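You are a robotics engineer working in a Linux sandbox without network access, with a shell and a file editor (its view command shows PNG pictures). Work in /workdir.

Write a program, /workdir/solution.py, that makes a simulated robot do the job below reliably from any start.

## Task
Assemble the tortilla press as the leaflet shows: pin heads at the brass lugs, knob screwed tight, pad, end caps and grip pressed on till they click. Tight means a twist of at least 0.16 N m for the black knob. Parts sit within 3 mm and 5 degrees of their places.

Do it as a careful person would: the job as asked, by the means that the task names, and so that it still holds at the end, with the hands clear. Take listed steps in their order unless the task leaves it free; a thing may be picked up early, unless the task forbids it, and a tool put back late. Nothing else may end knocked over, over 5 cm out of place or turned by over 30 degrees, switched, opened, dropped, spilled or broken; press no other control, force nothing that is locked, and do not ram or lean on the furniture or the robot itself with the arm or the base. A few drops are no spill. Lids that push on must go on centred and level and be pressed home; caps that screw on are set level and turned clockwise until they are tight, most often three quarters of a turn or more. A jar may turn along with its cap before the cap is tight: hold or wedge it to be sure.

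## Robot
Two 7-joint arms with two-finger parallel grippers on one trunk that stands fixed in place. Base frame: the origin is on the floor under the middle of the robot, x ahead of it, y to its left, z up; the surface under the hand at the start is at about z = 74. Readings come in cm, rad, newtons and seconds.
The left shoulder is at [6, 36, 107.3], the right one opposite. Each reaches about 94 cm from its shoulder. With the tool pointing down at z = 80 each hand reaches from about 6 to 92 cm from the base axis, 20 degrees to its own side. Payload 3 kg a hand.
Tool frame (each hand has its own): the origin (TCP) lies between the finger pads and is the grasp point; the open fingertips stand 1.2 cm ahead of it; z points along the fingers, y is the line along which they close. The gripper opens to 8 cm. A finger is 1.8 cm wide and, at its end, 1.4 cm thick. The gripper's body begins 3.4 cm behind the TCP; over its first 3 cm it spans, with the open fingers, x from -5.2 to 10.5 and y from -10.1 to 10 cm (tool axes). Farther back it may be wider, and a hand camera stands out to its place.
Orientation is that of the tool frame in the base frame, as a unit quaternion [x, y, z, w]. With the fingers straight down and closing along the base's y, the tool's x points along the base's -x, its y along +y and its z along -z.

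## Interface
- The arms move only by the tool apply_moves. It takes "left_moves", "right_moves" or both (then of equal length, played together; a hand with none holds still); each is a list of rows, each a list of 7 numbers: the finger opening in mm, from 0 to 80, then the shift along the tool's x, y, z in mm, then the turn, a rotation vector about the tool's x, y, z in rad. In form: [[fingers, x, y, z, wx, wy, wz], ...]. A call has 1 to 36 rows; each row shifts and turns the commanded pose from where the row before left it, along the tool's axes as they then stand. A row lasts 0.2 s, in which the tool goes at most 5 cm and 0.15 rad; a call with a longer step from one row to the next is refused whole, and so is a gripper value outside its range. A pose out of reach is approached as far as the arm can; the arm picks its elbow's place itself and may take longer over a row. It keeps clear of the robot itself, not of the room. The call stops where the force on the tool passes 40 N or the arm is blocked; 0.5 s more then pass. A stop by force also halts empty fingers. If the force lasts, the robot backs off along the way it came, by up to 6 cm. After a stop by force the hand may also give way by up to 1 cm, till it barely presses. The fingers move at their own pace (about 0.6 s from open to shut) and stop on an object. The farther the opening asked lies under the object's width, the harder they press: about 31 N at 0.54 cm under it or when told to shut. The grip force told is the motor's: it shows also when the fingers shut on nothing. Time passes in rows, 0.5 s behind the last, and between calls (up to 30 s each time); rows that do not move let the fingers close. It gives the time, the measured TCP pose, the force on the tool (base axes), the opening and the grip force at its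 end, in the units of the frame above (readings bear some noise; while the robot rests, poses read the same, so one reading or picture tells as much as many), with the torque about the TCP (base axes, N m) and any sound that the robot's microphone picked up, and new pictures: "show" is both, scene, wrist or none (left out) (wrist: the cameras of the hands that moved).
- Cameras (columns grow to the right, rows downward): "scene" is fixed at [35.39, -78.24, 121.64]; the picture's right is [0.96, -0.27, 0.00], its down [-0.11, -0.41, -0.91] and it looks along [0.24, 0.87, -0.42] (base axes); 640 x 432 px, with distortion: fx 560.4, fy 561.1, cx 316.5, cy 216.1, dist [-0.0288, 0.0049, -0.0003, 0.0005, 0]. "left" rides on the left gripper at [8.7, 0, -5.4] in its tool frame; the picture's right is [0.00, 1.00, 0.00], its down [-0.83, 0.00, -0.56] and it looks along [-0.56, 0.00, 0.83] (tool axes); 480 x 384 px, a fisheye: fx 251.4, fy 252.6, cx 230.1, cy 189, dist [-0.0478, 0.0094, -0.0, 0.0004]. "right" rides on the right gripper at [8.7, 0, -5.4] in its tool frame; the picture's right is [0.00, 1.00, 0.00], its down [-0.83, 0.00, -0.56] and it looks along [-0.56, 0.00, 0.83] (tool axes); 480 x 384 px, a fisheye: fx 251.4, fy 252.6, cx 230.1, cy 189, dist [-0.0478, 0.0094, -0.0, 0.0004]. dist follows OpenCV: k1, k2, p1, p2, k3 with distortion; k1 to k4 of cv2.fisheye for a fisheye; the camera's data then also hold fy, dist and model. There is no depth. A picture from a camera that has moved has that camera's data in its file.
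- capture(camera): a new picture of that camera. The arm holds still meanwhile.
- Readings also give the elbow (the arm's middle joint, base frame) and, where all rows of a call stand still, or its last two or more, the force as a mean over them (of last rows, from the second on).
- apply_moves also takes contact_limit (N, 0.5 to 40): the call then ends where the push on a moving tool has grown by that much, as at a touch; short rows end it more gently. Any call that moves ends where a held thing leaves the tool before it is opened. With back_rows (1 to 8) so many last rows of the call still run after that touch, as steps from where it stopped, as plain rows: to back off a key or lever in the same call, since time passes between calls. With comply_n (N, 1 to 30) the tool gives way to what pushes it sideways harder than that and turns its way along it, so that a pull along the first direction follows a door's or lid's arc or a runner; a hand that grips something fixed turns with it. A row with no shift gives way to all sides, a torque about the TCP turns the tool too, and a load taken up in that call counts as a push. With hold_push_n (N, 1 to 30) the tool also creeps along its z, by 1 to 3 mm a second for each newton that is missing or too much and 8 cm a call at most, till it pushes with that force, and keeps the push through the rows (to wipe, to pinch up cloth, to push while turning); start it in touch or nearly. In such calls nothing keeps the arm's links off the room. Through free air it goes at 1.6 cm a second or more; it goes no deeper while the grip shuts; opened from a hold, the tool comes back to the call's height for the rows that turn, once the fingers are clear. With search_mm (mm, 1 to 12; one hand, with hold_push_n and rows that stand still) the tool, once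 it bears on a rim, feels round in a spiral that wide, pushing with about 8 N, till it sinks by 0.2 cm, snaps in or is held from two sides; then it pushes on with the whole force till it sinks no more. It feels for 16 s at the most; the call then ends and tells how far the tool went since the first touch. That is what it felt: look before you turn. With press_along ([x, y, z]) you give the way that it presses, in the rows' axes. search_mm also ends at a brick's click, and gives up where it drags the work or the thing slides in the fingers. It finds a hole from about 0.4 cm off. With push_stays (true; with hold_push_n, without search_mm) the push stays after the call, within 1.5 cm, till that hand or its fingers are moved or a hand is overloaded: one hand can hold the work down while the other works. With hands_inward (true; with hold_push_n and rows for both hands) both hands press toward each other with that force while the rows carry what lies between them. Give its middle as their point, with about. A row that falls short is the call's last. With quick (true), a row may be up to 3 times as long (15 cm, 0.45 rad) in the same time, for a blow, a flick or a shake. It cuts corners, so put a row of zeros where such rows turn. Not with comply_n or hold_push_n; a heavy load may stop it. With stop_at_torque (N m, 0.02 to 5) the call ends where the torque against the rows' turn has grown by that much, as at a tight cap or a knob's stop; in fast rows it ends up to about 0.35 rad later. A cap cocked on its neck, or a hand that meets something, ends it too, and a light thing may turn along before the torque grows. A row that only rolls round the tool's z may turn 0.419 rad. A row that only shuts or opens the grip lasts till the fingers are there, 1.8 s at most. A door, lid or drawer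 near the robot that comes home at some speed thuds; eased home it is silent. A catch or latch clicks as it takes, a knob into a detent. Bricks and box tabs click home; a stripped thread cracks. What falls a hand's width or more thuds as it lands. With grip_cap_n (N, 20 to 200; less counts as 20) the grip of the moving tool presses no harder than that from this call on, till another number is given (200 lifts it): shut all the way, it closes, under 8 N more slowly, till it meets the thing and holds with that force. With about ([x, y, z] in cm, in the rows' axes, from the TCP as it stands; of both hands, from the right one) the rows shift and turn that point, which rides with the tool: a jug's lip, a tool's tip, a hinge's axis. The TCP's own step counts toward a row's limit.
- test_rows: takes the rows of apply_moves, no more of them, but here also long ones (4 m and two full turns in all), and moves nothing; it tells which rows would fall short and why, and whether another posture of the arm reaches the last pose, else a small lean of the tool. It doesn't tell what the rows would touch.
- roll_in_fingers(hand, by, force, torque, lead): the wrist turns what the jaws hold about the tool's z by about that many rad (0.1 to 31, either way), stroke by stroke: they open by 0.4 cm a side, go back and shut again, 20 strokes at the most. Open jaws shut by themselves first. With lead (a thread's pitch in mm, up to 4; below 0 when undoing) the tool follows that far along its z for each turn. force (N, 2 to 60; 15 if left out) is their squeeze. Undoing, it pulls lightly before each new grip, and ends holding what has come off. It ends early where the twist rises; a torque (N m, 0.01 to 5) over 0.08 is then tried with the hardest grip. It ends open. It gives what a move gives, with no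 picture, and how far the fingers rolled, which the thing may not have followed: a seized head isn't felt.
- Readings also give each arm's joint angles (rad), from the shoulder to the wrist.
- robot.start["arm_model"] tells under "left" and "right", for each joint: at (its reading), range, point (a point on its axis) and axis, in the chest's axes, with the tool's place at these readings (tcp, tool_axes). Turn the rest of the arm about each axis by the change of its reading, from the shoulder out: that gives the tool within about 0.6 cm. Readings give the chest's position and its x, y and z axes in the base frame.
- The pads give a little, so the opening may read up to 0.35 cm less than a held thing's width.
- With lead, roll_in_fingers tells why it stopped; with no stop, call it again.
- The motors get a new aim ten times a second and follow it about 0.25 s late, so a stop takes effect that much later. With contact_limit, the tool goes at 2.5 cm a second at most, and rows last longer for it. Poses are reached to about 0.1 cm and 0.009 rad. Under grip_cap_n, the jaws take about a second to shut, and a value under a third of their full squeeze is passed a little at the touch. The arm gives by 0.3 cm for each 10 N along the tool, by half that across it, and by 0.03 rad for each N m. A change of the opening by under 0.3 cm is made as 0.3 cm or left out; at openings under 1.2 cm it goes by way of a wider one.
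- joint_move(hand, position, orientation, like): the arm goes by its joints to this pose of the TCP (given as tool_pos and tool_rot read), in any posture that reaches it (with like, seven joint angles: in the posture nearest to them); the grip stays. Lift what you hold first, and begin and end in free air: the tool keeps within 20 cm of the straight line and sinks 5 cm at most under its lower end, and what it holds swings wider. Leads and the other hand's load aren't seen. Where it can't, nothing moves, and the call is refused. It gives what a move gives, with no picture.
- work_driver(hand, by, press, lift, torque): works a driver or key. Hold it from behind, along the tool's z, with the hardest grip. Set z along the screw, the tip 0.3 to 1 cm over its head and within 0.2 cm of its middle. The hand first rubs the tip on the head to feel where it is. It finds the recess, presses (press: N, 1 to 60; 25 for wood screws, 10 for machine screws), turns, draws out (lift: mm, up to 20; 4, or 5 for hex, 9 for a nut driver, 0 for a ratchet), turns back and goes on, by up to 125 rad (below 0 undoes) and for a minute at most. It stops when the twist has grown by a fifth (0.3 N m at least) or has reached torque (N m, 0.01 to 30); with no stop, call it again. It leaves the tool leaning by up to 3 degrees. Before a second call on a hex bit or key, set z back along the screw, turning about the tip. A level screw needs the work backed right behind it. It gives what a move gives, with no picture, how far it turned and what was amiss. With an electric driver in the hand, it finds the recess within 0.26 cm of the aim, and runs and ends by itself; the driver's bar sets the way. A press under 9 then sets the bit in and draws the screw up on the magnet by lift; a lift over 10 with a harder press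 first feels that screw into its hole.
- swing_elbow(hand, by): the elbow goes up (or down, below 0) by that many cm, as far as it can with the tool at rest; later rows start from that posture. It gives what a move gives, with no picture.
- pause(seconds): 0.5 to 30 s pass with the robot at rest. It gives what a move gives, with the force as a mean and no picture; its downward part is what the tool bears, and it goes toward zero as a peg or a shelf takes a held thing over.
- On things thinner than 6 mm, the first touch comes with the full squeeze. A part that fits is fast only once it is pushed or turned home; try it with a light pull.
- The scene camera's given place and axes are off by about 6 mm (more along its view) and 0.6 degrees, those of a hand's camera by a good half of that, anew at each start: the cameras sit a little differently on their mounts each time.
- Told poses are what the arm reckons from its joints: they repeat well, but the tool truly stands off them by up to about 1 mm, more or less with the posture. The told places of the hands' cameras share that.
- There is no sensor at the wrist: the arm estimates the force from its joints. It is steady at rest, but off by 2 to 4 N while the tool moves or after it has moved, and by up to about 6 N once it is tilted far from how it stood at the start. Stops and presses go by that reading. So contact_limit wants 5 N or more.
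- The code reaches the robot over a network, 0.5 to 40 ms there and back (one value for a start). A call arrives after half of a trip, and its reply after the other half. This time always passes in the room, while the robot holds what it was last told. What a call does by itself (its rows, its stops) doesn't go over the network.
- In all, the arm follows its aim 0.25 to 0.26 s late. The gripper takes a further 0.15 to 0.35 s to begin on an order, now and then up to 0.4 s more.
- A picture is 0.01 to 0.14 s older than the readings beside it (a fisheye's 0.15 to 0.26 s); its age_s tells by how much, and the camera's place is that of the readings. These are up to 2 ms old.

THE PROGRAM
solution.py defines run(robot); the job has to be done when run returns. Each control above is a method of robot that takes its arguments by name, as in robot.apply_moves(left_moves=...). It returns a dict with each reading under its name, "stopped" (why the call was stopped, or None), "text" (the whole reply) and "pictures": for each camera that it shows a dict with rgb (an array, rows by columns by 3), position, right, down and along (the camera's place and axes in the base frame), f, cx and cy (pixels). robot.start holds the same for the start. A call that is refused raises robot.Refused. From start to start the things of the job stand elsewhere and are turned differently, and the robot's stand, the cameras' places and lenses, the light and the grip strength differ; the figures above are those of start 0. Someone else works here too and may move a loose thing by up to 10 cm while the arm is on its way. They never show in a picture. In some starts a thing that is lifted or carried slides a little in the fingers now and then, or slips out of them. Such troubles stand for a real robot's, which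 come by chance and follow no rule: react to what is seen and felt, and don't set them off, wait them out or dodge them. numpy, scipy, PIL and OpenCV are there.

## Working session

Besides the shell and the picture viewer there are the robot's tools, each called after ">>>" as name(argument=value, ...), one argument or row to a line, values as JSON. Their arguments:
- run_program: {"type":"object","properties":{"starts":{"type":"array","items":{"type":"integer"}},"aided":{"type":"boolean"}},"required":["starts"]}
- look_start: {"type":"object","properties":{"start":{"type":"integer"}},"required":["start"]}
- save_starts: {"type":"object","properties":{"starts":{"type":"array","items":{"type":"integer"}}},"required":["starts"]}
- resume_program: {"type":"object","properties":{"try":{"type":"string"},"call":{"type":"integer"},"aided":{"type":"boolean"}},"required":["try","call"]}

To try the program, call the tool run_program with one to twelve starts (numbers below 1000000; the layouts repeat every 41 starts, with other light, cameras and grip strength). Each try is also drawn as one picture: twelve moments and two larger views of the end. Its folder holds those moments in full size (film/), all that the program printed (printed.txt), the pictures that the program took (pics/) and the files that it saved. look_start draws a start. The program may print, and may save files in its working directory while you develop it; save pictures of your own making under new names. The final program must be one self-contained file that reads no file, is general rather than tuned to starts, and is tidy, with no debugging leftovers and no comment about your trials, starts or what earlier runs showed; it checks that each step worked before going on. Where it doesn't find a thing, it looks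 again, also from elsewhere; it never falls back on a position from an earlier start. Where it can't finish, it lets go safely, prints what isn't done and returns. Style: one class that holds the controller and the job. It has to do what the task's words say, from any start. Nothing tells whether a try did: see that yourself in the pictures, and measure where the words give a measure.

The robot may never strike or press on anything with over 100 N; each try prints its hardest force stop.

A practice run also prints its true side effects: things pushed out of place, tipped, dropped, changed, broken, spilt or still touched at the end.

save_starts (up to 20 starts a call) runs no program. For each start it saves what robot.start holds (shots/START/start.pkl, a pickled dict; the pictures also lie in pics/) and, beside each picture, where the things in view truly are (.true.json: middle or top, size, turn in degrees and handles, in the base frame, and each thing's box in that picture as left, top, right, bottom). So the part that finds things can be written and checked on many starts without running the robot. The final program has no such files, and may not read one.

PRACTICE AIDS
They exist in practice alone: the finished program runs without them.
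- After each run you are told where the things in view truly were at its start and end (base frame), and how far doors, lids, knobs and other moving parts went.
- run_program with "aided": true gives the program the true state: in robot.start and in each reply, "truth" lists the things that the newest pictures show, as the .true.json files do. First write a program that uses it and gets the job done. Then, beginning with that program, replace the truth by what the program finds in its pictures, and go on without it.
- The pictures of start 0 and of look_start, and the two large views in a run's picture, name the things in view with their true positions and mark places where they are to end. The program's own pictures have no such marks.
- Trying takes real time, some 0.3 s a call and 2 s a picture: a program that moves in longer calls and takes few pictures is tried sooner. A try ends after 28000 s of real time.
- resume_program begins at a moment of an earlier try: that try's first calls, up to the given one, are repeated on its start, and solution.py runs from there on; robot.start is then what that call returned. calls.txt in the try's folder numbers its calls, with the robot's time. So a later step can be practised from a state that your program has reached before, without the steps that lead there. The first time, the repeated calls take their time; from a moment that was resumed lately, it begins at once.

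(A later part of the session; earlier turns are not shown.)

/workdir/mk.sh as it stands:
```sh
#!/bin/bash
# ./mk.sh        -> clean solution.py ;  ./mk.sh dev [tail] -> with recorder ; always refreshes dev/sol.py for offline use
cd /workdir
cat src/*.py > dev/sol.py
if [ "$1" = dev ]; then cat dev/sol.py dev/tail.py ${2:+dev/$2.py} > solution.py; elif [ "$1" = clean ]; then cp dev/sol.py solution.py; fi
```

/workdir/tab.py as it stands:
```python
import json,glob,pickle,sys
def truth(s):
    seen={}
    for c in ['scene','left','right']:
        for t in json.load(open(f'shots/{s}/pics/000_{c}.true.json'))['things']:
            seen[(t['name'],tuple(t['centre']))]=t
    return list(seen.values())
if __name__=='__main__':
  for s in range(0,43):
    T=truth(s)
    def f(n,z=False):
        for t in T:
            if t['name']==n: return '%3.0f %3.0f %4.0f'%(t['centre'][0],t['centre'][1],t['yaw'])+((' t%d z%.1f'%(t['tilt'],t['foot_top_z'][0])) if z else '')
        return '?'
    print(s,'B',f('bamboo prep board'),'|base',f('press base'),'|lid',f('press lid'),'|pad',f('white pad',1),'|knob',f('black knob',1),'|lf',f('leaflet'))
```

```bash
cd /workdir; sed -n 1,370p src/d_job.py
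```

```text
# ---------------------------------------------------------------- the robot at work

TRIES = 10                               # how often a step is begun before the job is given up
SQUEEZED = 7.35                          # the fingers' opening over a pin's head and its clicked cap
PIN_AIMS = (0, 0), (2, 0), (-1.5, 0), (4, 0), (1, 1.5), (1, -1.5), (6, 0)       # how far a pin may droop and swerve
CAP_AIMS = (0, 0.11), (0, 0.18), (0, 0.04), (0.08, 0.11), (-0.08, 0.11)     # beside and over the pin's axis


class PressAssembly:
    """Moves the arms, keeps track of the parts and does the job."""

    def __init__(self, robot):
        self.robot, self.reading = robot, robot.start
        self.aim = {hand: self.tool(hand) for hand in SIDE}
        self.fingers = dict.fromkeys(SIDE, 8.0)
        self.mount = {hand: fit_mount(self.reading["pictures"][hand], self.tool(hand), hand) for hand in SIDE}
        self.board = self.press = self.held = None
        self.loose, self.fitted, self.cradles = [], [], []
        self.clicks = 0

    # ------------------------------------------------------------ moving

    def tool(self, hand):
        turned = Rotation.from_quat(self.reading[f"{hand}_tool_rot"]).as_rotvec()
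        return twist(np.r_[self.reading[f"{hand}_tool_pos"], turned])

    def opening(self, hand):
        return self.reading[f"{hand}_opening"]

    def holds(self, hand):
        return self.held is not None and self.held.hand == hand

    def command(self, control, **arguments):
        try:
            self.reading = getattr(self.robot, control)(**arguments)
        except self.robot.Refused as refusal:
            raise RuntimeError("the robot refused a move") from refusal
        self.clicks += "snap" in self.reading["text"]

    def take_note(self, hand, aim, may_touch=False):
        """Keeps track of the commanded pose after a move, and raises what went wrong in it."""
        lag, stop = untwist(inv(aim) @ self.tool(hand)), self.reading["stopped"]
        on_aim = not stop and norm(lag[:3]) < 0.15 and norm(lag[3:]) < 0.01
        self.aim[hand] = aim @ twist(0.3 * lag) if on_aim else self.tool(hand)
        if "left the tool" in self.reading["text"]:
            self.lose_hold()
            raise RuntimeError("a part slipped out of the fingers")
        if "out of reach" in self.reading["text"] or (stop and not may_touch):
            raise RuntimeError(f"the {hand} arm was held up")
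        return bool(stop)

    def drive(self, hand, path, pace=4.5, **options):
        """Moves the tool through poses, at most pace cm a row. Tells whether it ended at a touch."""
        poses = [self.aim[hand]]
        for goal in path:
            start, way = poses[-1], untwist(inv(poses[-1]) @ goal)
            count = int(max(norm(way[:3]) / pace, norm(way[3:]) / 0.12)) + 1
            poses += [start @ twist(way * (k + 1) / count) for k in range(count)]
        for first in range(0, len(poses) - 1, 36):
            leg = poses[first:first + 37]
            rows = [np.r_[self.fingers[hand], untwist(inv(a) @ b)] for a, b in zip(leg, leg[1:])]
            rows = np.round(rows * np.repeat([10, 1], [4, 3]), 6).tolist()
            self.command("apply_moves", **{f"{hand}_moves": rows}, **options)
            if self.take_note(hand, leg[-1], may_touch=bool(options)):
                return True
        return False

    def set_fingers(self, hand, opening):
        self.fingers[hand] = min(opening, 8.0)
        self.drive(hand, [self.aim[hand]] * 2)
        return self.opening(hand)

    def home_in(self, hand, goal):
        """Works off what friction in the joints leaves of a move."""
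        self.drive(hand, [goal], 1.0)
        for _ in range(4):
            if norm((self.tool(hand) - goal)[:3, 3]) > 0.07:
                self.aim[hand] = self.tool(hand)
                self.drive(hand, [goal])

    def travel(self, hand, goal, alone=True):
        """Goes to a pose over the top of all things. Long ways are taken by the joints, which keeps the elbow in."""
        if alone and apart(self.aim[OTHER[hand]], PARK[OTHER[hand]]) > 2:
            self.travel(OTHER[hand], PARK[OTHER[hand]], alone=False)
        start = self.aim[hand]
        load = carry(self.held.hold, self.held.part.kind.shape.corners) if self.holds(hand) else np.array([(0, 0, 1.5)])
        far = apart(start, goal) > 12 or norm(untwist(inv(start) @ goal)[3:]) > 0.5
        height = BOARD + 9.6 + 2 * far + max(-(load @ pose[Z, :3]).min() for pose in (start, goal))
        up, over = (shift(z=max(height - pose[Z, 3], 0)) @ pose for pose in (start, goal))
        if far:
            self.drive(hand, [up], 3.0)
            self.command("joint_move", hand=hand, position=over[:3, 3].tolist(), like=posture(hand, over),
                         orientation=Rotation.from_matrix(over[:3, :3]).as_quat().tolist())
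            self.take_note(hand, over)
        self.drive(hand, [goal] if far else [up, over, goal], 3.0)

    def rise(self, hand):
        self.drive(hand, [shift(z=4) @ self.aim[hand]], 1.2)

    def easiest(self, tools, opening):
        """The hand, and the index among these tool poses, that is the least trouble."""
        efforts = np.array([effort(hand, tools, self.board) for hand in SIDE]) + crowding(tools, opening, self.posts())
        which, index = np.unravel_index(efforts.argmin(), efforts.shape)
        return list(SIDE)[which], index

    # ------------------------------------------------------------ looking

    def bodies(self, but=None):
        """The shapes and poses of the known things that aren't in a hand."""
        return [(part.kind.shape, part.pose) for part in [self.press, *self.loose] if part and part is not but]

    def posts(self, but=None):
        parts = [part for part in [self.press, *self.loose] if part and part is not but]
        return np.vstack([np.zeros((0, 4)), *(posts_at(part.kind.posts, part.pose) for part in parts), *self.cradles])

    def view(self, hand):
        picture, tool = self.reading["pictures"][hand], self.tool(hand)
        if self.opening(hand) > 7.95 and self.mount[hand].share < 0.75:
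            self.mount[hand] = max(self.mount[hand], fit_mount(picture, tool, hand), key=lambda fit: fit.share)
        return make_view(picture, tool @ self.mount[hand].pose, [(finger_shape(self.opening(hand)), tool)], hand)

    def look(self, hand):
        """A picture with the arm at rest. It also tells how a held part now sits in the fingers."""
        self.drive(hand, [self.aim[hand]] * 3, show="wrist")
        view = self.view(hand)
        if self.holds(hand):
            self.sense_hold(view)
            view.screens.append((self.held.part.kind.shape, self.tool(hand) @ self.held.hold))
        return view

    def sense_hold(self, view):
        """A held part may sink between the fingers, or tilt."""
        tool, shape, others = self.tool(view.hand), self.held.part.kind.shape, self.bodies()
        tilted = [tool @ turn(Y, pitch) @ self.held.hold for pitch in range(-12, 13, 2)]
        slid = search([view], shape, tilted, lattice(1.2, 0.06, tool[:3, [Z]].T), others)
        fit = refit([view], shape, tool @ self.held.hold, slid[:2], HELD, tool, others)
        if fit.share > SEEN:
            self.held.hold = inv(tool) @ fit.pose

    def look_from(self, hand, tool):
        if not self.holds(hand):
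            self.fingers[hand] = 8.0
        self.travel(hand, within_reach(hand, tool))
        return self.look(hand)

    def look_around(self, pose, height):
        """Two pictures of a place from a height over the board, along and against its x axis."""
        hand = self.held.hand if self.held else "left" if pose[Y, 3] > 0 else "right"
        over = shift(z=BOARD + height - pose[Z, 3]) @ level(pose)
        tools = sorted(over @ FLIPS, key=lambda tool: abs(wrist_roll(hand, tool) - wrist_roll(hand, self.aim[hand])))
        return [self.look_from(hand, tool) for tool in tools]

    def find(self, kind, views, frame, half, count=1, but=None):
        """Up to count fits of a kind of part within half of a frame on the board, the surest first."""
        others, fits, small = self.bodies(but), [], kind.shape.radius < 8
        frame = shift(z=BOARD - frame[Z, 3] + min(carry(kind.rests[0], kind.shape.centre)[Z], 2.4)) @ frame
        likely = [(strength, point) for strength, point in spots(views, kind, frame, half, 0.25 if small else 0.45, others)
                  if inset(self.board, point) > min(kind.shape.radius - 10, 0)
                  and carry(inv(self.board), point)[X] < BOARD_HALF[X] + 1]
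        for strength, point in likely[:count + 2]:
            showing = sorted((view for view in views if in_frame(view, project(view, UPRIGHT, point))),
                             key=lambda view: norm(view.camera[:3, 3] - point))
            if strength > 0.4 and showing:
                nearest = [view for view in showing if view.hand == showing[0].hand][:2]
                fit = settle(nearest, kind, point, BOARD if inset(self.board, point) > 0 else TABLE, others)
                if fit.share > (SEEN if small else GLIMPSED):
                    fits.append((fit.share * min(strength, 1.3), fit))
        return [fit for _, fit in sorted(fits, key=lambda pair: -pair[0])[:count]]

    def find_board(self):
        """Finds the board in the first pictures, or else from other places."""
        views = [self.view(hand) for hand in SIDE]
        guesses = [shift(60, 0, BOARD) @ shift(*move) @ turn(Z, yaw) for move in lattice(24, 8) for yaw in range(-8, 9, 2)]
        for ahead in (42, 58, None):
            likely = search(views, SLAB, guesses, lattice(4, 0.5))[:20]
            fit = max((refine(views, SLAB, pose, LYING) for pose in likely), key=lambda fit: fit.evidence)
            if fit.share > SEEN:
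                self.board = level(fit.pose)
                return views
            if ahead:
                views += [self.look_from(hand, shift(ahead, 18 * side, 106) @ DOWN) for hand, side in SIDE.items()]
        raise RuntimeError("the board is nowhere to be seen")

    def survey(self, views=()):
        """Finds the press and the parts still to be fitted; while any is missing it looks from more places."""
        views, wanted = list(views), [step.name for step in STEPS[len(self.fitted) + bool(self.held):]]
        kinds = {"press": self.press_kind(), **{name: kind for name, kind in KINDS.items() if name in wanted}}
        for ahead, yaw in ((-10, 0), (2, 0), (-4, 80), (-4, -80)):
            views += [self.look_from(hand, self.board @ shift(ahead, aside, 19) @ turn(Z, yaw) @ DOWN)
                      for hand, aside in (("left", 3), ("left", 29), ("right", -22))]
            self.press, self.loose = None, []
            for name in sorted(kinds, key=lambda name: -np.prod(kinds[name].outline)):
                for fit in self.find(kinds[name], views, self.board, BOARD_HALF + 8, max(wanted.count(name), 1)):
                    part = SimpleNamespace(name=name, kind=kinds[name], pose=fit.pose)
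                    self.press, self.loose = (part, self.loose) if name == "press" else (self.press, [*self.loose, part])
            if self.press and len(self.loose) == len(wanted):
                break
        if not self.press:
            raise RuntimeError("the base is nowhere to be seen")

    def hunt(self, part, views):
        """The likeliest pose of a part that may have been pushed a little."""
        centre = shift(*part.pose[:3, 3])
        turned = [centre @ turn(Z, yaw) @ inv(centre) @ part.pose for yaw in (0, -2, 2, -4, 4)]
        return search(views, part.kind.shape, turned, lattice(1.2, 0.2), self.bodies(part))[0]

    def track(self, part, views):
        """Refits a loose part that is about where it was."""
        fit = refit(views, part.kind.shape, part.pose, [self.hunt(part, views)], LYING, others=self.bodies(part))
        if fit.share < SEEN:
            raise RuntimeError(f"the {part.name} isn't where it was")
        part.pose = fit.pose

    def locate(self, part):
        """Takes a close look at a loose part, following it if it has been moved."""
        for _ in range(3):
            middle = shift(*carry(part.pose, part.kind.shape.centre) - part.pose[:3, 3]) @ part.pose
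            views = self.look_around(middle, 10 + part.kind.shape.radius / 2)
            fits = self.find(part.kind, views, level(middle), (14, 14), but=part)
            if not fits:
                break
            part.pose = fits[0].pose
            if norm(carry(part.pose, part.kind.shape.centre)[:2] - middle[:2, 3]) < 2.5:
                return
        self.survey()
        raise RuntimeError(f"the {part.name} had to be searched for")

    # ------------------------------------------------------------ the press so far

    def press_kind(self):
        """The base with all that is fitted to it, as one kind of part."""
        parts = [(KINDS["base"], UPRIGHT)] + [(part.kind, part.place) for part in self.fitted]
        solids = [carry(place, solid) for of, place in parts for solid in of.shape.solids]
        posts = np.vstack([posts_at(of.posts, place) for of, place in parts])
        return kind(make_shape(solids, KINDS["base"].shape.rings), RED if self.fitted else STEEL, (16, 16), posts,
                    [(0, 0, 0)])

    def seat(self, step):
        """Where a step's part belongs in the base's frame, given how its host now lies."""
        host = next((part for part in self.fitted if part.name == step.host), None)
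        return host.place @ inv(host.step.seat) @ step.seat if host else step.seat

    def misfit(self, part):
        """A fitted part's shift and turn from its seat, in its own axes."""
        return untwist(inv(self.seat(part.step)) @ part.place)

    def track_press(self, views):
        """Refits the base by its lugs, and then the lid and the lever, which have some play."""
        press = self.press
        others = [(DISC, press.pose)] + [(part.kind.shape, press.pose @ part.place) for part in self.fitted]
        fit = refit(views, LUGS, press.pose, [self.hunt(press, views)], STANDING, others=others)
        if fit.share < SEEN:
            raise RuntimeError("the press isn't where it was")
        press.pose = fit.pose
        for part in self.fitted:
            if part.name in PLAY:
                self.measure(part, views)

    def measure(self, part, views):
        """Refits a fitted part, which may have swung about its hinge or stand off its seat. Tells whether it shows."""
        pose, shape, hinge = self.press.pose @ part.place, part.kind.shape, self.press.pose @ part.step.joint
        others = [(KINDS["base"].shape, self.press.pose)] + [
            (other.kind.shape, self.press.pose @ other.place) for other in self.fitted if other is not part]
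        if part.name in PLAY:
            swung = [hinge @ turn(Z, yaw) @ inv(hinge) @ pose for yaw in np.arange(-4, 4.1, 0.5)]
            rivals = search(views, shape, swung, lattice(2.0, 0.1, pose[:3, [X]].T), others)
            fit = refit(views, shape, pose, rivals[:1], SWINGING, hinge, others, margin=0.97)
        else:
            seat, way = self.press.pose @ self.seat(part.step), part.step.way
            drawn = [seat @ shift(*-way * back) for back in np.arange(-0.5, 2.1, 0.5)]
            rivals = search(views, shape, drawn, lattice(0.25, 0.05, (seat[:3, :3] * (0.55 + 0.45 * np.abs(way))).T), others)
            fit = refit(views, shape, pose, rivals[:3], [*0.06 + 0.17 * np.abs(way), 1, 1, 1], pose, others)
        if fit.share > SHOWING:
            self.move_fitted(part, inv(self.press.pose) @ fit.pose)
        return fit.share > SHOWING

    def move_fitted(self, part, place):
        """Notes a new place of a fitted part, which takes along what sits on it."""
        moved = place @ inv(part.place)
        for other in self.fitted:
            if other is part or other.step.host == part.name:
                other.place = moved @ other.place
        self.press.kind = self.press_kind()

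    def inspect(self, part):
        """Looks at the press from both sides and refits it. Tells whether a fitted part shows on it."""
        views = self.look_around(self.press.pose @ shift(part.step.joint[X, 3] / 2) @ turn(Z, 90), 16)
        self.track_press(views)
        return self.measure(part, views)

    # ------------------------------------------------------------ handling

    def close_on(self, hand, tool, width):
        """Comes down from over a grasp and shuts the fingers on something so wide."""
        self.home_in(hand, tool @ shift(z=-3))
        if self.drive(hand, [tool], 0.4, contact_limit=9) and norm((self.tool(hand) - tool)[:3, 3]) > 0.4:
            raise RuntimeError("the fingers met something on the way down")
        if abs(self.set_fingers(hand, 0) - width) > 0.35:
            raise RuntimeError("the fingers didn't close on the part")

    def grasp(self, hand, part, grasp, width):
        """Takes hold of a part after a last look at it. Gives its pose in the tool's frame."""
        self.fingers[hand] = min(width + GAPE, 8.0)
        self.travel(hand, part.pose @ grasp @ shift(z=-7.5))
        self.track(part, [self.look(hand)])
        self.close_on(hand, part.pose @ grasp, width)
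        slack = untwist(inv(self.tool(hand)) @ part.pose @ grasp) * [1, 0, 1, 0, 1, 0]
        return twist(slack) @ inv(grasp)

    def pick(self, hand, part, kind, index):
        hold = self.grasp(hand, part, kind.grasps[index], kind.width)
        self.held = SimpleNamespace(part=part, hand=hand, hold=hold)
        self.loose = [other for other in self.loose if other is not part]
        self.rise(hand)

    def lose_hold(self):
        """Notes that the held part is loose again, about where the hand is."""
        if self.held:
            self.held.part.pose = self.tool(self.held.hand) @ self.held.hold
            self.loose.insert(0, self.held.part)
            self.held = None

    def let_go(self, hand, gap=0.9):
        """Opens the fingers and lifts them clear; if they still cling to something, it wriggles them free."""
        if self.holds(hand):
            self.lose_hold()
        low = self.aim[hand]
        for _ in range(3):
            self.set_fingers(hand, self.opening(hand) + gap)
            if not self.drive(hand, [shift(z=3.5) @ low], 0.4, contact_limit=7):
                return
            self.drive(hand, [low, low @ turn(Z, 4), low @ turn(Z, -4), low], 0.4)
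        raise RuntimeError("the fingers cling to a part")

    def put_down(self, pose):
        """Sets the held part down on the board, turned as in pose."""
        hand, held = self.held.hand, self.held
        pose = shift(z=BOARD - carry(pose, held.part.kind.shape.corners)[:, Z].min()) @ pose
        self.travel(hand, shift(z=3) @ pose @ inv(held.hold))
        self.look(hand)
        self.drive(hand, [shift(z=-0.3) @ pose @ inv(held.hold)], 0.2, contact_limit=6)
        self.let_go(hand)

    def free_places(self, part):
        """Poses of a part all over the board, and the effort that crowding and distance add to each."""
        lying = shift(*-part.pose[:2, 3], -carry(part.pose, part.kind.shape.corners)[:, Z].min()) @ part.pose
        frames = np.array([self.board @ shift(u, v) for u in range(-14, 13, 2) for v in range(-34, 35, 2)])
        frames = (frames[:, None] @ np.array([turn(Z, yaw) for yaw in range(0, 360, 20)])).reshape(-1, 4, 4)
        own = posts_at(part.kind.posts, lying)
        room = elbow_room(own, frames, self.posts(part))
        edge = (inset(self.board, carry(frames, own[:, :3] * [1, 1, 0])) - own[:, 2]).min(-1)
        efforts = price((4 - room) / 2.5, (4 - edge) / 3.5) + norm(frames[:, :2, 3] - part.pose[:2, 3], axis=1) / 100
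        return (frames @ lying)[efforts < TOO_HARD], efforts[efforts < TOO_HARD]

    def move_aside(self, part, sequel):
        """Carries a part to the free place from which the sequel, a function of its pose, is easiest."""
        (places, efforts), ways = self.free_places(part), handles(part)
        carrying = [sum(taking(way, poses, self.board, self.posts(part)) for poses in (part.pose, places)) for way in ways]
        totals = np.array(carrying) + (efforts + sequel(places))[:, None, None]
        if not totals.size or totals.min() > TOO_HARD:
            raise RuntimeError(f"no hand can take the {part.name} where it lies")
        way, place, which, index = np.unravel_index(totals.argmin(), totals.shape)
        self.pick(list(SIDE)[which], part, ways[way], index)
        self.put_down(places[place])

    def set_aside(self):
        """Puts the held part down on a free place."""
        held = self.held
```

```bash
cd /workdir; sed -n 371,710p src/d_job.py
```

```text
        held.part.pose = level(self.tool(held.hand) @ held.hold)
        places, efforts = self.free_places(held.part)
        tools = places @ inv(held.hold)
        efforts += effort(held.hand, tools, self.board) + crowding(tools, 5.0, self.posts())
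        self.put_down(places[efforts.argmin()])

    def tip_over(self, part):
        """Gives a part that lies wrong a quarter turn: the hand takes it leaning one way and sets it down leaning
        the other. It first brings it to a place where the arm can lean so without turning its forearm."""
        across = handles(part)[0]
        hub = across.grasps[0] @ inv(DOWN) @ shift(z=0.2)
        leaning = SimpleNamespace(grasps=hub @ np.array([turn(Y, 45), turn(Y, -27)]) @ DOWN, width=across.width)

        def tipping(poses):
            skew = np.stack([heading(poses @ hub) - bearing(hand, poses @ hub @ DOWN) for hand in SIDE], -1)
            return taking(leaning, poses, self.board, self.posts(part)).sum(-1) + price(np.abs(np.sin(np.radians(skew))) / 0.5)
        if inset(self.board, part.pose[:3, 3]) < 3 or tipping(part.pose).min() > TOO_HARD:
            self.move_aside(part, lambda poses: tipping(poses).min(-1) * 3)
        else:
            self.pick(list(SIDE)[tipping(part.pose).argmin()], part, leaning, 0)
            self.put_down(part.pose @ leaning.grasps[1] @ inv(leaning.grasps[0]))

    def take(self, step):
        """Ends holding a step's part in a way that lets the hand fit it."""
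        kind = step.kind
        if not self.fitted or seating(step, self.press.pose, self.board).min() > TOO_HARD:
            self.place_base()
        seat = seating(step, self.press.pose, self.board)

        def direct(poses):
            return pairing(kind, taking(kind, poses, self.board, self.posts(part)), seat - seat.min())
        for _ in range(7):
            if all(part.name != step.name for part in self.loose):
                self.survey()
            part = next((part for part in self.loose if part.name == step.name), None)
            if part is None:
                raise RuntimeError(f"the {step.name} is nowhere to be seen")
            self.locate(part)
            if part.pose[Z, Z] < 0.9:
                self.tip_over(part)
            elif direct(part.pose).min() > TOO_HARD:
                self.move_aside(part, lambda poses: direct(poses).min((-1, -2)))
            else:
                which, index = np.unravel_index(direct(part.pose).argmin(), seat.shape)
                self.pick(list(SIDE)[which], part, kind, index)
                if kind.even:
                    self.held.hold = self.held.hold @ kind.grasps[index] @ inv(kind.grasps[seat[which].argmin()])
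                return
        raise RuntimeError(f"the {step.name} can't be brought into a fit position")

    def place_base(self):
        """Drags the base to where both arms can reach all of its joints."""
        for _ in range(7):
            plan = plan_drag(self.press.pose, self.board, self.loose, self.posts(self.press), len(self.fitted))
            if plan is None:
                return
            hand, grasp, poses = plan
            before = self.press.pose
            self.grasp(hand, self.press, grasp, 2 * LUG_SIDE)
            path = [shift(z=0.25) @ self.press.pose @ inv(before) @ pose @ grasp for pose in poses]
            snagged = self.drive(hand, path, 0.8, contact_limit=25)
            self.drive(hand, [shift(z=-0.25) @ self.aim[hand]], 0.2, contact_limit=15)
            self.press.pose = level(self.tool(hand) @ inv(grasp))
            self.press.pose[Z, 3] = BOARD
            self.let_go(hand, 2.0)
            self.locate(self.press)
            if snagged:
                self.survey()

    # ------------------------------------------------------------ fitting

    def seat_tool(self, step, back):
        """The tool's pose that puts the held part back cm short of its seat."""
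        return self.press.pose @ self.seat(step) @ shift(*-step.way * back) @ inv(self.held.hold)

    def short_by(self, step):
        part = self.tool(self.held.hand) @ self.held.hold
        return -(inv(self.press.pose @ self.seat(step)) @ part)[:3, 3] @ step.way

    def line_up(self, step):
        """Brings the held part before its joint, looking at both from above and from close by."""
        hand = self.held.hand
        joint = carry(self.press.pose, step.joint[:3, 3])
        over = shift(*joint[:2], max(joint[Z] + 8, BOARD + 12.5)) @ turn(Z, heading(self.seat_tool(step, 0) @ DOWN)) @ DOWN
        over, aside = (self.seat_tool(step, 7) @ shift(6), 16) if step.name == "lid" else (over, 5)
        tool = min((within_reach(hand, over @ shift(y=side * aside)) for side in (-1, 1)),
                   key=lambda tool: apart(tool, self.press.pose) - 2 * apart(tool, over) + effort(hand, tool, self.board)
                   + tool[X, 3] / 4)
        views = [self.look_from(hand, tool)]
        self.track_press(views)
        self.travel(hand, shift(z=3.5) @ self.seat_tool(step, step.entry + 1.2))
        if self.drive(hand, [self.seat_tool(step, step.entry + 1.2)], 0.5, contact_limit=9):
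            raise RuntimeError(f"the {step.name} met something on its way")
        self.track_press([*views, self.look(hand)])
        self.home_in(hand, self.seat_tool(step, step.entry + 0.3))

    def lower(self, step):
        """Lowers the lid or the lever between its lugs, swaying it so that it finds the gap."""
        hand, backs = self.held.hand, np.linspace(step.entry + 0.2, step.entry - 0.6, 33)
        path = [self.seat_tool(step, back) @ shift(y=0.2 * np.sin(k * np.pi / 4)) for k, back in enumerate(backs)]
        self.drive(hand, path)
        for _ in range(3):
            self.drive(hand, [self.seat_tool(step, -0.5)], 0.12, contact_limit=7)
            if not 0.2 < self.short_by(step) < step.entry - 0.8:
                return

    def push_on(self, step):
        """Presses the pad onto the rib, or the knob onto its stud, feeling for the way in."""
        hand = self.held.hand
        self.drive(hand, [self.aim[hand]] * 3, hold_push_n=28 if step.name == "pad" else 8, search_mm=3)

    def slide_in(self, step):
        """Pushes a pin or the grip along its axis in stages, till it meets something."""
        hand = self.held.hand
        for back in [*np.arange(self.short_by(step) - 1.3, 0.8, -1.5), -0.1]:
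            if self.drive(hand, [self.seat_tool(step, back)], 0.12, contact_limit=6):
                return

    def thread_pin(self, step):
        """Slides a pin through the lugs. Where it catches, the hand backs off and tilts it a little. A last look
        makes sure that it went in and didn't just push the press away."""
        hand, head = self.held.hand, self.held.hold @ shift(-1)
        for droop, swerve in PIN_AIMS:
            self.held.hold = head @ turn(Y, droop) @ turn(Z, swerve) @ shift(1)
            self.drive(hand, [self.seat_tool(step, min(self.short_by(step), step.entry) + 0.3)], 0.3)
            self.slide_in(step)
            if self.short_by(step) < 0.4:
                self.track_press([self.look(hand)])
            if self.short_by(step) < 0.4:
                return

    def slip_on(self, step):
        """Slips a cap onto its pin. One that catches on the tip only pushes the loose pin back; then the cap's own
        back pushes the pin home again, and the hand aims a little differently."""
        hand, pin = self.held.hand, self.fitted[-1]
        for aside, up in CAP_AIMS:
            aim = shift(0, aside, -up)
            self.home_in(hand, self.seat_tool(step, step.entry + 0.3) @ aim)
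            self.drive(hand, [self.seat_tool(step, -0.33) @ aim], 0.12, contact_limit=6)
            if self.measure(pin, [self.look(hand)]) and self.short_by(step) - self.misfit(pin)[X] < 0.15:
                return
            before, behind = (self.seat_tool(step, back) for back in (step.entry + 1, BEHIND_HEAD))
            self.drive(hand, [before, shift(z=3.5) @ before, shift(z=3.5) @ behind], 1.0)
            self.drive(hand, [behind, behind @ shift(-2.3)], 0.2, contact_limit=6)
            self.drive(hand, [behind], 0.5)
            self.line_up(step)
        raise RuntimeError("the cap keeps missing its pin")

    def press_grip(self, step):
        """Slides the grip on and presses it till it clicks, while the other hand backs the press."""
        hand, clicks = self.held.hand, self.clicks
        self.slide_in(step)
        if self.short_by(step) > step.entry - 1:
            return
        helper, stops = OTHER[hand], self.press.pose @ BACKSTOP @ FLIPS
        stop = stops[effort(helper, stops, self.board, self.tool(hand)).argmin()]
        clear = shift(*self.press.pose[:3, X] * 0.7) @ stop
        self.fingers[helper] = 1.5
        self.travel(helper, shift(z=4) @ clear, alone=False)
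        self.drive(helper, [clear, shift(*self.press.pose[:3, X] * -0.4) @ stop], 0.2, contact_limit=6)
        for back in np.arange(self.short_by(step) - 0.5, -3.5, -0.25):
            if self.clicks > clicks or norm(self.reading[f"{hand}_contact_force"]) > 36:
                break
            self.drive(hand, [self.seat_tool(step, back)], 0.1, contact_limit=40)
        self.drive(helper, [clear, shift(z=5) @ clear], 1.0)

    def fit(self, step):
        """Puts the held part on its seat; backs off if it doesn't get there."""
        self.line_up(step)
        hand, part, clicks = self.held.hand, self.held.part, self.clicks
        try:
            {"lid": self.lower, "lever": self.lower, "pin": self.thread_pin, "cap": self.slip_on,
             "pad": self.push_on, "knob": self.push_on, "grip": self.press_grip}[step.name](step)
            part.fast = self.clicks > clicks
            if not part.fast and (step.name in ("pad", "grip") or self.short_by(step) > 0.4):
                raise RuntimeError(f"the {step.name} didn't go home")
        except RuntimeError:
            if self.held and -2.5 < self.short_by(step) < step.entry + 1:
                self.drive(hand, [self.seat_tool(step, step.entry + 1.2)], 0.4)
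            raise
        self.held, part.step, part.place = None, step, self.seat(step)
        self.fitted.append(part)
        self.press.kind = self.press_kind()
        self.let_go(hand, 0.7)

    def reach_for(self, part, grasps, opening):
        """Brings the best hand over a fitted part and refits that. Gives the hand and its grasp."""
        hand, index = self.easiest(self.press.pose @ part.place @ grasps, opening)
        self.fingers[hand] = opening
        self.travel(hand, self.press.pose @ part.place @ grasps[index] @ shift(z=-7.5))
        views = [self.look(hand)]
        self.track_press(views)
        for seen in self.fitted[-2:] if part.name == "cap" else [part]:
            self.measure(seen, views)
        return hand, grasps[index]

    def set_right(self, part):
        """Pinches the lid or the lever where it belongs, which centres it, and slides it along its length."""
        hand, grasp = self.reach_for(part, shift(*PLAY[part.name]) @ FLIPS, part.kind.width + 2.4)
        seat, along = self.press.pose @ part.step.seat, self.misfit(part)[X]
        self.close_on(hand, seat @ shift(along) @ grasp, part.kind.width)
        self.drive(hand, [seat @ grasp], 0.1, contact_limit=9)
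        self.move_fitted(part, part.step.seat)
        self.let_go(hand)

    def crooked(self, part):
        """Whether the lid or the lever has swung aside, or lies so that its pin would miss it."""
        if part.name not in PLAY:
            return False
        off = carry(part.place, PLAY[part.name]) - carry(part.step.seat, PLAY[part.name])
        return np.hypot(off[X] * (1.15 if part is self.fitted[-1] else 0.6), off[Y]) > 0.14

    def straighten(self):
        """Brings the lid and the lever back onto the base's centre line."""
        for part in self.fitted:
            for _ in range(4):
                if self.crooked(part):
                    self.set_right(part)
                    self.inspect(part)

    def click_cap(self, cap):
        """Squeezes the pin's head and the cap together between the fingers."""
        pin, clicks = self.fitted[-2], self.clicks
        hand, grasp = self.reach_for(cap, inv(cap.step.seat) @ cap.step.joint @ shift(0, 0.6, 0.2) @ FLIPS, 8.0)
        middle = (carry(pin.place, (-1.1, 0, 0))[Y] + carry(cap.place, (-0.9, 0, 0))[Y]) / 2
        tool = self.press.pose @ shift(y=middle - 0.6) @ cap.step.seat @ grasp
        self.home_in(hand, tool @ shift(z=-2.3))
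        if self.drive(hand, [tool], 0.15, contact_limit=6):
            raise RuntimeError("a finger landed on the pin's head or on the cap")
        squeezed = self.set_fingers(hand, 0)
        cap.fast = self.clicks > clicks or abs(squeezed - SQUEEZED) < 0.12
        self.let_go(hand)

    def screw_knob(self, knob):
        """Rolls the knob down its stud until the twist shows that it is tight."""
        hand, grasp = self.reach_for(knob, knob.kind.grasps, knob.kind.width + GAPE)
        tool = self.press.pose @ knob.place @ grasp
        self.close_on(hand, tool, knob.kind.width)
        for _ in range(9):
            self.command("roll_in_fingers", hand=hand, by=9, force=20, torque=0.25, lead=1)
            self.aim[hand], self.fingers[hand] = self.tool(hand), self.opening(hand)
            knob.fast = "rose to the torque" in self.reading["text"]
            if knob.fast:
                break
            self.drive(hand, [shift(z=(self.tool(hand) - tool)[Z, 3]) @ tool])
        self.rise(hand)

    def secure(self, part):
        """Checks the part that was fitted last, and makes it fast."""
        if not self.inspect(part) and not part.fast and part.name != "pin":
            part.pose = self.press.pose @ self.fitted.pop().place
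            self.loose.insert(0, part)
            self.press.kind = self.press_kind()
            raise RuntimeError(f"the {part.name} isn't on its seat")
        if part.name in ("cap", "knob") and not part.fast:
            (self.click_cap if part.name == "cap" else self.screw_knob)(part)
            self.inspect(part)
            if not part.fast or (part.name == "knob" and self.misfit(part)[Z] > -0.15):
                part.fast = False
                raise RuntimeError(f"the {part.name} isn't fast")
        self.straighten()

    def do_step(self, index):
        if len(self.fitted) <= index:
            if not self.held:
                self.straighten()
                self.take(STEPS[index])
            self.fit(STEPS[index])
        self.secure(self.fitted[index])

    # ------------------------------------------------------------ the job

    def clear_hands(self):
        """Frees the hands that hold no part and lifts both clear."""
        for hand in SIDE:
            low = self.aim[hand][Z, 3] < BOARD + 10
            if self.holds(hand) and self.opening(hand) > 0.8:
                self.drive(hand, [shift(z=4 * low) @ self.aim[hand]], 1.2)
            elif low or self.fingers[hand] == 0:
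                self.let_go(hand, 0.9 if self.fingers[hand] == 0 else 0.4)

    def recover(self, attempt):
        """After a setback: clears the hands and looks where the press now is. A part in hand is put down if it
        blocks the view, if it has failed again and again, or if the press has to be seen to first."""
        self.clear_hands()
        if not self.press:
            return self.survey()
        before = self.press.pose
        if self.held and (self.held.part.name == "lid" or attempt % 3 == 0):
            self.set_aside()
        self.locate(self.press)
        if self.held and (apart(before, self.press.pose) > 3 or self.crooked(self.fitted[-1])):
            self.set_aside()

    def persist(self, action, *arguments):
        for attempt in range(TRIES):
            try:
                if attempt:
                    self.recover(attempt)
                return action(*arguments)
            except RuntimeError:
                if attempt == TRIES - 1:
                    raise

    def withdraw(self):
        """Puts down what is held and takes both hands away."""
        self.clear_hands()
        if self.held:
            self.set_aside()
        for hand in SIDE:
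            self.travel(hand, PARK[hand], alone=False)

    def run(self):
        done = 0
        try:
            self.persist(self.survey, self.find_board())
            self.cradles = [posts_at(CRADLE, part.pose) for part in self.loose if part.name == "pin"]
            for done in range(len(STEPS)):
                self.persist(self.do_step, done)
            print("The press is assembled.")
        except RuntimeError as setback:
            print(f"Stopped, as {setback}. Not done: {', '.join(step.name for step in STEPS[done:])}.")
        for _ in range(3):
            try:
                return self.withdraw()
            except RuntimeError as setback:
                print(f"The hands aren't clear yet, as {setback}.")


def run(robot):
    PressAssembly(robot).run()
```

```bash
cd /workdir; cat dev/t4.py dev/tail.py dev/ed.py; cat dev/ut.py; cat lg; nproc
```

```text
from ut import *
for s in range(int(sys.argv[1]),int(sys.argv[2])):
    board,press,loose=true_world(s); t0=time.time()
    posts=np.vstack([posts_at(p.kind.posts,p.pose) for p in loose])
    line='%2d B(%.0f,%.0f) (%.0f,%.0f,%4.0f) e%5.1f'%(s,*board[:2,3],*press[:2,3],heading(press),job_effort(press,board,loose,0))
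    for k in range(7):
        p=plan_drag(press,board,loose,posts,0)
        if p is None: break
        press=p[2][-1]; line+=' -> %s%s n%d (%.0f,%.0f,%4.0f) e%4.1f'%(p[0][0],'T' if p[1][0,3]>0 else 'S',len(p[2]),*press[:2,3],heading(press),job_effort(press,board,loose,0))
    w=list(loose); d=''
    own=np.vstack([KINDS["base"].posts] + [posts_at(st.kind.posts, st.seat) for st in STEPS if st.way[Z]])
    for st in STEPS:
        part=next(p for p in w if p.name==st.name); w=[o for o in w if o is not part]
        take=taking(st.kind,part.pose,board,own,press); seat=seating(st,press,board); pr=pairing(st.kind,take,seat)
        h,g=np.unravel_index(pr.argmin(),pr.shape)
        d+=' '+('LR'[h]+('' if st.kind.even else str(g)) if pr.min()<10 else ('rel' if take.min()+seat.min()<10 else 'BAD'+st.name))
    print(line,'|',d,'%.0fs'%(time.time()-t0),flush=True)


# ================= DEV RECORDER (never part of the final file) =================
import pickle, re, time, traceback, functools
np.set_printoptions(precision=2, suppress=True, linewidth=200)
_LOG = open('log.txt', 'w'); _S = SimpleNamespace(n=0, depth=0, truth=None, job=None, calls=0, views=0, t0=time.time())
def log(*a): print(' ' * _S.depth + ' '.join(str(x) for x in a), file=_LOG, flush=True)
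_NAMES = {'press': 'press base', 'base': 'press base', 'lid': 'press lid', 'lever': 'press lever', 'grip': 'wooden grip', 'knob': 'black knob', 'pad': 'white pad', 'pin': 'steel pin', 'cap': 'black end cap'}
def _err(name, pose):
    ts = [t for t in (_S.truth or []) if t['name'] == _NAMES.get(name)]
    if not ts: return 'no truth'
    c = carry(pose, KINDS['base' if name == 'press' else name].shape.centre - ((0, 0, .6) if name in ('press', 'base') else 0))
    t = min(ts, key=lambda t: norm(c - t['centre']))
    return 'err %s dyaw %.1f tilt %s' % (c - t['centre'], (np.degrees(np.arctan2(pose[1, 0], pose[0, 0])) - t['yaw'] + 90) % 360 - 180, t['tilt'])
class _Robot:
    def __init__(s, r): s.r = r; s.start = r.start; s.Refused = r.Refused; _S.truth = r.start.get('truth')
    def __getattr__(s, name):
        def call(**kw):
            rep = getattr(s.r, name)(**kw); _S.calls += 1
            if rep.get('pictures'): _S.truth = rep.get('truth')
            hand = kw.get('hand') or ('left' if 'left_moves' in kw else 'right')
            notes = [l[:150] for l in rep['text'].split('\n') if l.strip() and not re.match(r'(left_|right_|clock|chest|left joints|right joints|stops so|hardest|picture|truth)', l)]
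            opts = {k: v for k, v in kw.items() if not k.endswith('moves') and k not in ('show', 'hand', 'position', 'orientation', 'like')}
            if name == 'joint_move': opts = 't %.0f elbow %s q3 %.2f' % (rep['clock'], np.round(rep[hand + '_elbow']), rep[hand + '_joint angles'][2])
            if notes or opts:
                log('.%d' % _S.calls, hand[0], name[:5], opts, 'at', np.array(rep[hand + '_tool_pos']), 'F', rep[hand + '_contact_force'], 'op', rep[hand + '_opening'], *notes)
            return rep
        return call
def _wrap(name):
    f = getattr(PressAssembly, name)
    @functools.wraps(f)
    def g(self, *a, **k):
        what = [getattr(x, 'name', x) for x in a if isinstance(x, str) or hasattr(x, 'name')] if name != 'do_step' else [a[0], STEPS[a[0]].name]
        log('>', name, *what, '@%d' % _S.calls); _S.depth += 1
        try: return f(self, *a, **k)
        except RuntimeError as e:
            if not getattr(e, 'told', 0): log('!! SETBACK', e); e.told = 1
            raise
        finally: _S.depth -= 1
    setattr(PressAssembly, name, g)
for _n in 'thread_pin slip_on survey locate place_base do_step pick put_down move_aside tip_over line_up lower push_on slide_in press_grip inspect click_cap screw_knob recover set_right withdraw'.split():
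    if hasattr(PressAssembly, _n): _wrap(_n)
def _after(name):
    def deco(h):
        f = getattr(PressAssembly, name)
        def g(self, *a, **k):
            r = f(self, *a, **k); h(self, r, *a, **k); return r
        setattr(PressAssembly, name, g)
    return deco
@_after('view')
def _(self, v, hand):
    _S.views += 1; v.name = 'v%03d' % _S.views; p = dict(self.reading['pictures'][hand]); p['rgb'] = cv2.imencode('.png', p['rgb'])[1]
    state = dict(board=self.board, press=self.press and self.press.pose, fitted=[(q.name, q.place) for q in self.fitted], loose=[(q.name, q.pose) for q in self.loose],
                 held=self.held and (self.held.part.name, self.held.hand, self.held.hold), mount=self.mount[hand].pose, hand=hand)
    pickle.dump(dict(pic=p, truth=_S.truth, read={k: x for k, x in self.reading.items() if k not in ('pictures', 'truth')}, state=state), open(v.name + '.pkl', 'wb'))
_refit = refit
def refit(*a, **k):
    _S.fit = _refit(*a, **k)
    if a[1] is LUGS: _S.lugs = _S.fit
    return _S.fit
def _share(views, shape, pose, others=()): return '%s share %.2f' % ([v.name for v in views], judge(views, shape, pose, others).share)
@_after('track')
def _(self, r, part, views): log('track', part.name, _share(views, part.kind.shape, part.pose, self.bodies(part)), _err(part.name, part.pose))
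@_after('measure')
def _(self, r, part, views, *a): log('measure', part.name, [v.name for v in views], 'share %.2f' % _S.fit.share, 'misfit', self.misfit(part) * np.repeat([1, 57.3], 3), _err(part.name, self.press.pose @ part.place))
@_after('sense_hold')
def _(self, r, v): log('hold', v.name, 'share %.2f' % _S.fit.share, min((untwist(self.held.hold @ g) * np.repeat([1, 57.3], 3) for g in self.held.part.kind.grasps), key=norm), _err(self.held.part.name, self.tool(v.hand) @ self.held.hold))
@_after('find')
def _(self, r, kind, views, *a, **k):
    name = next((n for n in KINDS if KINDS[n] is kind), 'press')
    log('find', name, views[-1].name, *['| share %.2f at %s h %.0f up %.2f %s' % (f.share, f.pose[:3, 3], heading(f.pose), f.pose[2, 2], _err(name, f.pose)) for f in r])
@_after('track_press')
def _(self, r, views): log('press', [v.name for v in views], 'share %.2f' % _S.lugs.share, 'at', self.press.pose[:2, 3], '%.1f' % heading(self.press.pose), _err('press', self.press.pose))
@_after('home_in')
def _(self, r, hand, goal):
    u = untwist(inv(goal) @ self.tool(hand)) * np.repeat([1, 57.3], 3)
    if norm(u[:3]) > .07 or norm(u[3:]) > .5: log('home_in', hand[0], u)
@_after('short_by')
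def _(self, r, step): log('short_by %.2f' % r)
@_after('set_fingers')
def _(self, r, hand, op): log('fingers', hand[0], '%.1f' % op, r)
TRIES = 7
def dev_run(job): job.run()
def run(robot):
    job = PressAssembly(_Robot(robot))
    try: dev_run(job)
    except Exception: log(traceback.format_exc()); print(traceback.format_exc()[-700:])
    log('calls', _S.calls, 'views', _S.views, 'clock', job.reading['clock'], 'real %.0f' % (time.time() - _S.t0))
    print('setbacks:', [l.strip()[11:] for l in open('log.txt') if '!! SETBACK' in l])
def edit(p, *pairs):
    p='/workdir/src/'+{'a':'a_geometry','b':'b_seeing','c':'c_planning','d':'d_job'}[p]+'.py'
    s=open(p).read()
    for a,b in pairs:
        if isinstance(a,tuple):
            assert s.count(a[0])==1,(s.count(a[0]),a[0])
            i=s.index(a[0]); j=s.index(a[1],i); s=s[:i]+b+s[j:]
        else:
            assert s.count(a)==1,(s.count(a),a); s=s.replace(a,b)
    open(p,'w').write(s)
import sys,pickle,glob,time,json
sys.path.insert(0,'/workdir/dev'); sys.path.insert(0,'/workdir')
from sol import *
np.set_printoptions(precision=2,suppress=True,linewidth=170)
def toolpose(r,h):
    T=np.eye(4); T[:3,3]=r[h+'_tool_pos']; T[:3,:3]=Rotation.from_quat(r[h+'_tool_rot']).as_matrix(); return T
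def view_of(pic,r,mount=None):
    h=min(('left','right'),key=lambda h:norm(np.array(r[h+'_tool_pos'])-pic['position']))
    T=toolpose(r,h)
    if mount is None: mount=fit_mount(pic,T,h).pose
    v=make_view(pic,T@mount,[(finger_shape(r[h+"_opening"]),T)],h); v.rgb=pic['rgb']; v.hand=h; v.tool=T; v.opening=r[h+'_opening']; return v
_M={}
def raw(path):
    x=pickle.load(open(path if path.endswith('.pkl') else path+'.pkl','rb'))
    if x['pic']['rgb'].ndim<3: x['pic']['rgb']=cv2.imdecode(x['pic']['rgb'],1)
    return x
def load(path,mount=None):
    x=raw(path); st=x.get('state'); h=st['hand']; d=path.rsplit('/',1)[0]; mount=st['mount']
    if norm(mount[:3,3])<3:
        if (d,h) not in _M:
            y=raw(d+'/v00%d'%(1+(h=='right'))); _M[d,h]=fit_mount(y['pic'],toolpose(y['read'],h),h).pose
        mount=_M[d,h]
    v=view_of(x['pic'],x['read'],mount); v.truth=x['truth']; v.name=path.split('/')[-1][:4]; v.state=st; v.read=x['read']; v.pic=x['pic']; return v
def V(run,*ns,mount=None):
    d=glob.glob('/workdir/runs/%03d_*'%run)[0] if isinstance(run,int) else '/workdir/runs/'+(run if 'start' in run else run.replace('_','_start'))
    return [load('%s/v%03d'%(d,n),mount) for n in ns]
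DEG=np.repeat([1,57.3],3)
def start_views(s):
    r=pickle.load(open(f'/workdir/shots/{s}/start.pkl','rb')); vs=[view_of(r['pictures'][h],r) for h in('left','right')]
    for v in vs: v.name=f'{s}{v.hand[0]}'
    return vs
def tile(v,uvs,size=(480,384),crop=True,label='',pad=24,gamma=.7):
    cols=[(0,255,0),(255,0,255),(0,255,255),(255,255,0)]
    if not isinstance(uvs,list): uvs=[uvs]
    al=np.vstack(uvs[:1]) if uvs else np.zeros((0,2)); al=al[(al[:,0]>0)&(al[:,0]<480)&(al[:,1]>0)&(al[:,1]<384)]
    if crop and len(al)>1: c=(al.min(0)+al.max(0))/2; k=(np.array(size)/(al.max(0)-al.min(0)+pad)).min()
    else: c=np.array([240,192]); k=size[0]/480
    A=np.array([[-k,0,size[0]/2+k*c[0]],[0,-k,size[1]/2+k*c[1]]])
    t=cv2.warpAffine((255*(v.rgb/255.)**gamma).astype(np.uint8),A,size,flags=cv2.INTER_CUBIC)
    for i,uv in enumerate(uvs):
        for u in uv@A[:,:2].T+A[:,2]:
            x,y=int(round(u[0])),int(round(u[1]))
            if 0<=x<size[0]-1 and 0<=y<size[1]-1: t[y:y+1+(k>2),x:x+1+(k>2)]=cols[i%4]
    cv2.putText(t,(getattr(v,'name','')+' '+label),(3,13),0,.42,(255,255,0)); return t
def sheet(tiles,cols,out='/workdir/m0.png'):
    tiles=list(tiles)
    while len(tiles)%cols: tiles.append(tiles[0]*0)
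    cv2.imwrite(out,np.vstack([np.hstack(tiles[i:i+cols]) for i in range(0,len(tiles),cols)])[...,::-1])
import os; os.chdir('/workdir')
from tab import truth
NAMES={'board':'bamboo prep board','base':'press base','lid':'press lid','lever':'press lever','grip':'wooden grip','knob':'black knob','pad':'white pad','pin':'steel pin','cap':'black end cap'}
def things(T,name): return [t for t in T if t['name']==NAMES[name]]
def err(name,pose,T):
    """error of the centre and of yaw against the nearest true thing"""
    c=carry(pose,KINDS[name].shape.centre); ts=things(T,name)
    if not ts: return None,None,None
    t=min(ts,key=lambda t:norm(c-t['centre'])); ax=pose[:3,0]
    return c-t['centre'],(np.degrees(np.arctan2(ax[1],ax[0]))-t['yaw']-90+180)%360-180,t
def restof(name,pose): return int(np.argmax([r[2,:3]@pose[2,:3] for r in KINDS[name].rests]))
def true_pose(name,t):
    if name=='board': return shift(*t['centre'][:2],BOARD)@turn(Z,t['yaw']+90)
    K=KINDS[name]; P=turn(Z,t['yaw']+90); c=carry(P,K.shape.centre); P=shift(*(np.array(t['centre'])-c))@P
    if name in('base','board','lid'): P[2,3]=BOARD
    return P
def true_world(s):
    T=truth(s); w={n:[true_pose(n,t) for t in things(T,n)] for n in NAMES}
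    loose=[SimpleNamespace(name=n,kind=KINDS[n],pose=p) for n in w if n not in('board','base') for p in w[n]]
    return w['board'][0],w['base'][0],loose
def job_of(v,press=None):
    st=v.state; j=PressAssembly.__new__(PressAssembly); j.board=st['board']; j.cradles=[]; j.clicks=0; j.held=None; j.reading=v.read
    j.loose=[SimpleNamespace(name=n,kind=KINDS[n],pose=p) for n,p in st['loose']]
    j.fitted=[SimpleNamespace(name=n,kind=KINDS[n],place=p,step=STEPS[k]) for k,(n,p) in enumerate(st['fitted'])]
    j.press=None if st['press'] is None else SimpleNamespace(name='press',kind=j.press_kind(),pose=st['press'] if press is None else press)
    if st['held']: j.held=SimpleNamespace(part=SimpleNamespace(name=st['held'][0],kind=KINDS[st['held'][0]]),hand=st['held'][1],hold=st['held'][2])
    return j
def show(name,f,T):
    e,dy,t=err('base' if name=='press' else name,f.pose,T)
    if e is None: return 'share %.2f no truth'%f.share
    if name in('press','base'): e=e-[0,0,.6]
    return 'share %.2f ev %.0f rest %d err %s dyaw %.1f tilt %s'%(f.share,f.evidence,restof('base' if name=='press' else name,f.pose),e,dy,t['tilt'])
#!/bin/bash
# lg run from to : condensed log
f=/workdir/runs/${1%_*}_start${1#*_}/log.txt
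grep -v "joint t" $f | sed -e 's/stopped in row \([0-9]*\) ([a-z]* hand): the force on the tool changed.*/TOUCH row \1/' -e "s/apply {'contact_limit': \([0-9]*\)}/cl\1/" -e "s/\['\(v[0-9]*\)'\]/\1/" -e 's/  */ /g' | sed -n "${2:-1},${3:-9999}p" | cut -c1-${4:-190}
2
```

```bash
cd /workdir; ./mk.sh lib; cat py; ./py dev/t4.py 22 23; ./py dev/t4.py 9 10; ./py dev/t4.py 20 21; ./py dev/t4.py 27 28
```

```text
#!/bin/bash
cd /workdir; PYTHONPATH=/workdir/dev:$PYTHONPATH exec python3 "$@"
22 B(65,-4) (74,-6, 168) e 77.7 -> rT n4 (68,-5, 168) e54.6 -> rT n4 (62,-3, 168) e18.7 |  L0 L0 BADcap L L R0 R1 rel R0 1s
 9 B(55,8) (57,8,  -1) e 40.9 -> rS n4 (51,8,  -1) e 5.1 -> rS n5 (46,13, -16) e 5.9 -> rS n6 (46,3,  44) e 1.5 |  L1 R1 R0 L L R0 R1 R0 R0 1s
20 B(72,4) (80,1, 178) e106.8 -> lT n4 (74,1, 178) e74.7 -> lT n6 (70,9, 148) e59.1 -> lT n3 (67,7, 163) e19.6 -> lS n5 (59,0, 103) e 4.2 |  L1 R1 R0 L L R0 L0 R0 R0 2s
27 B(60,-3) (62,-3,  -0) e 28.4 -> rT n4 (56,-3,  -0) e15.1 -> rT n5 (52,3,  45) e 0.7 |  L0 L0 R0 R L R0 R1 R0 R0 1s
```

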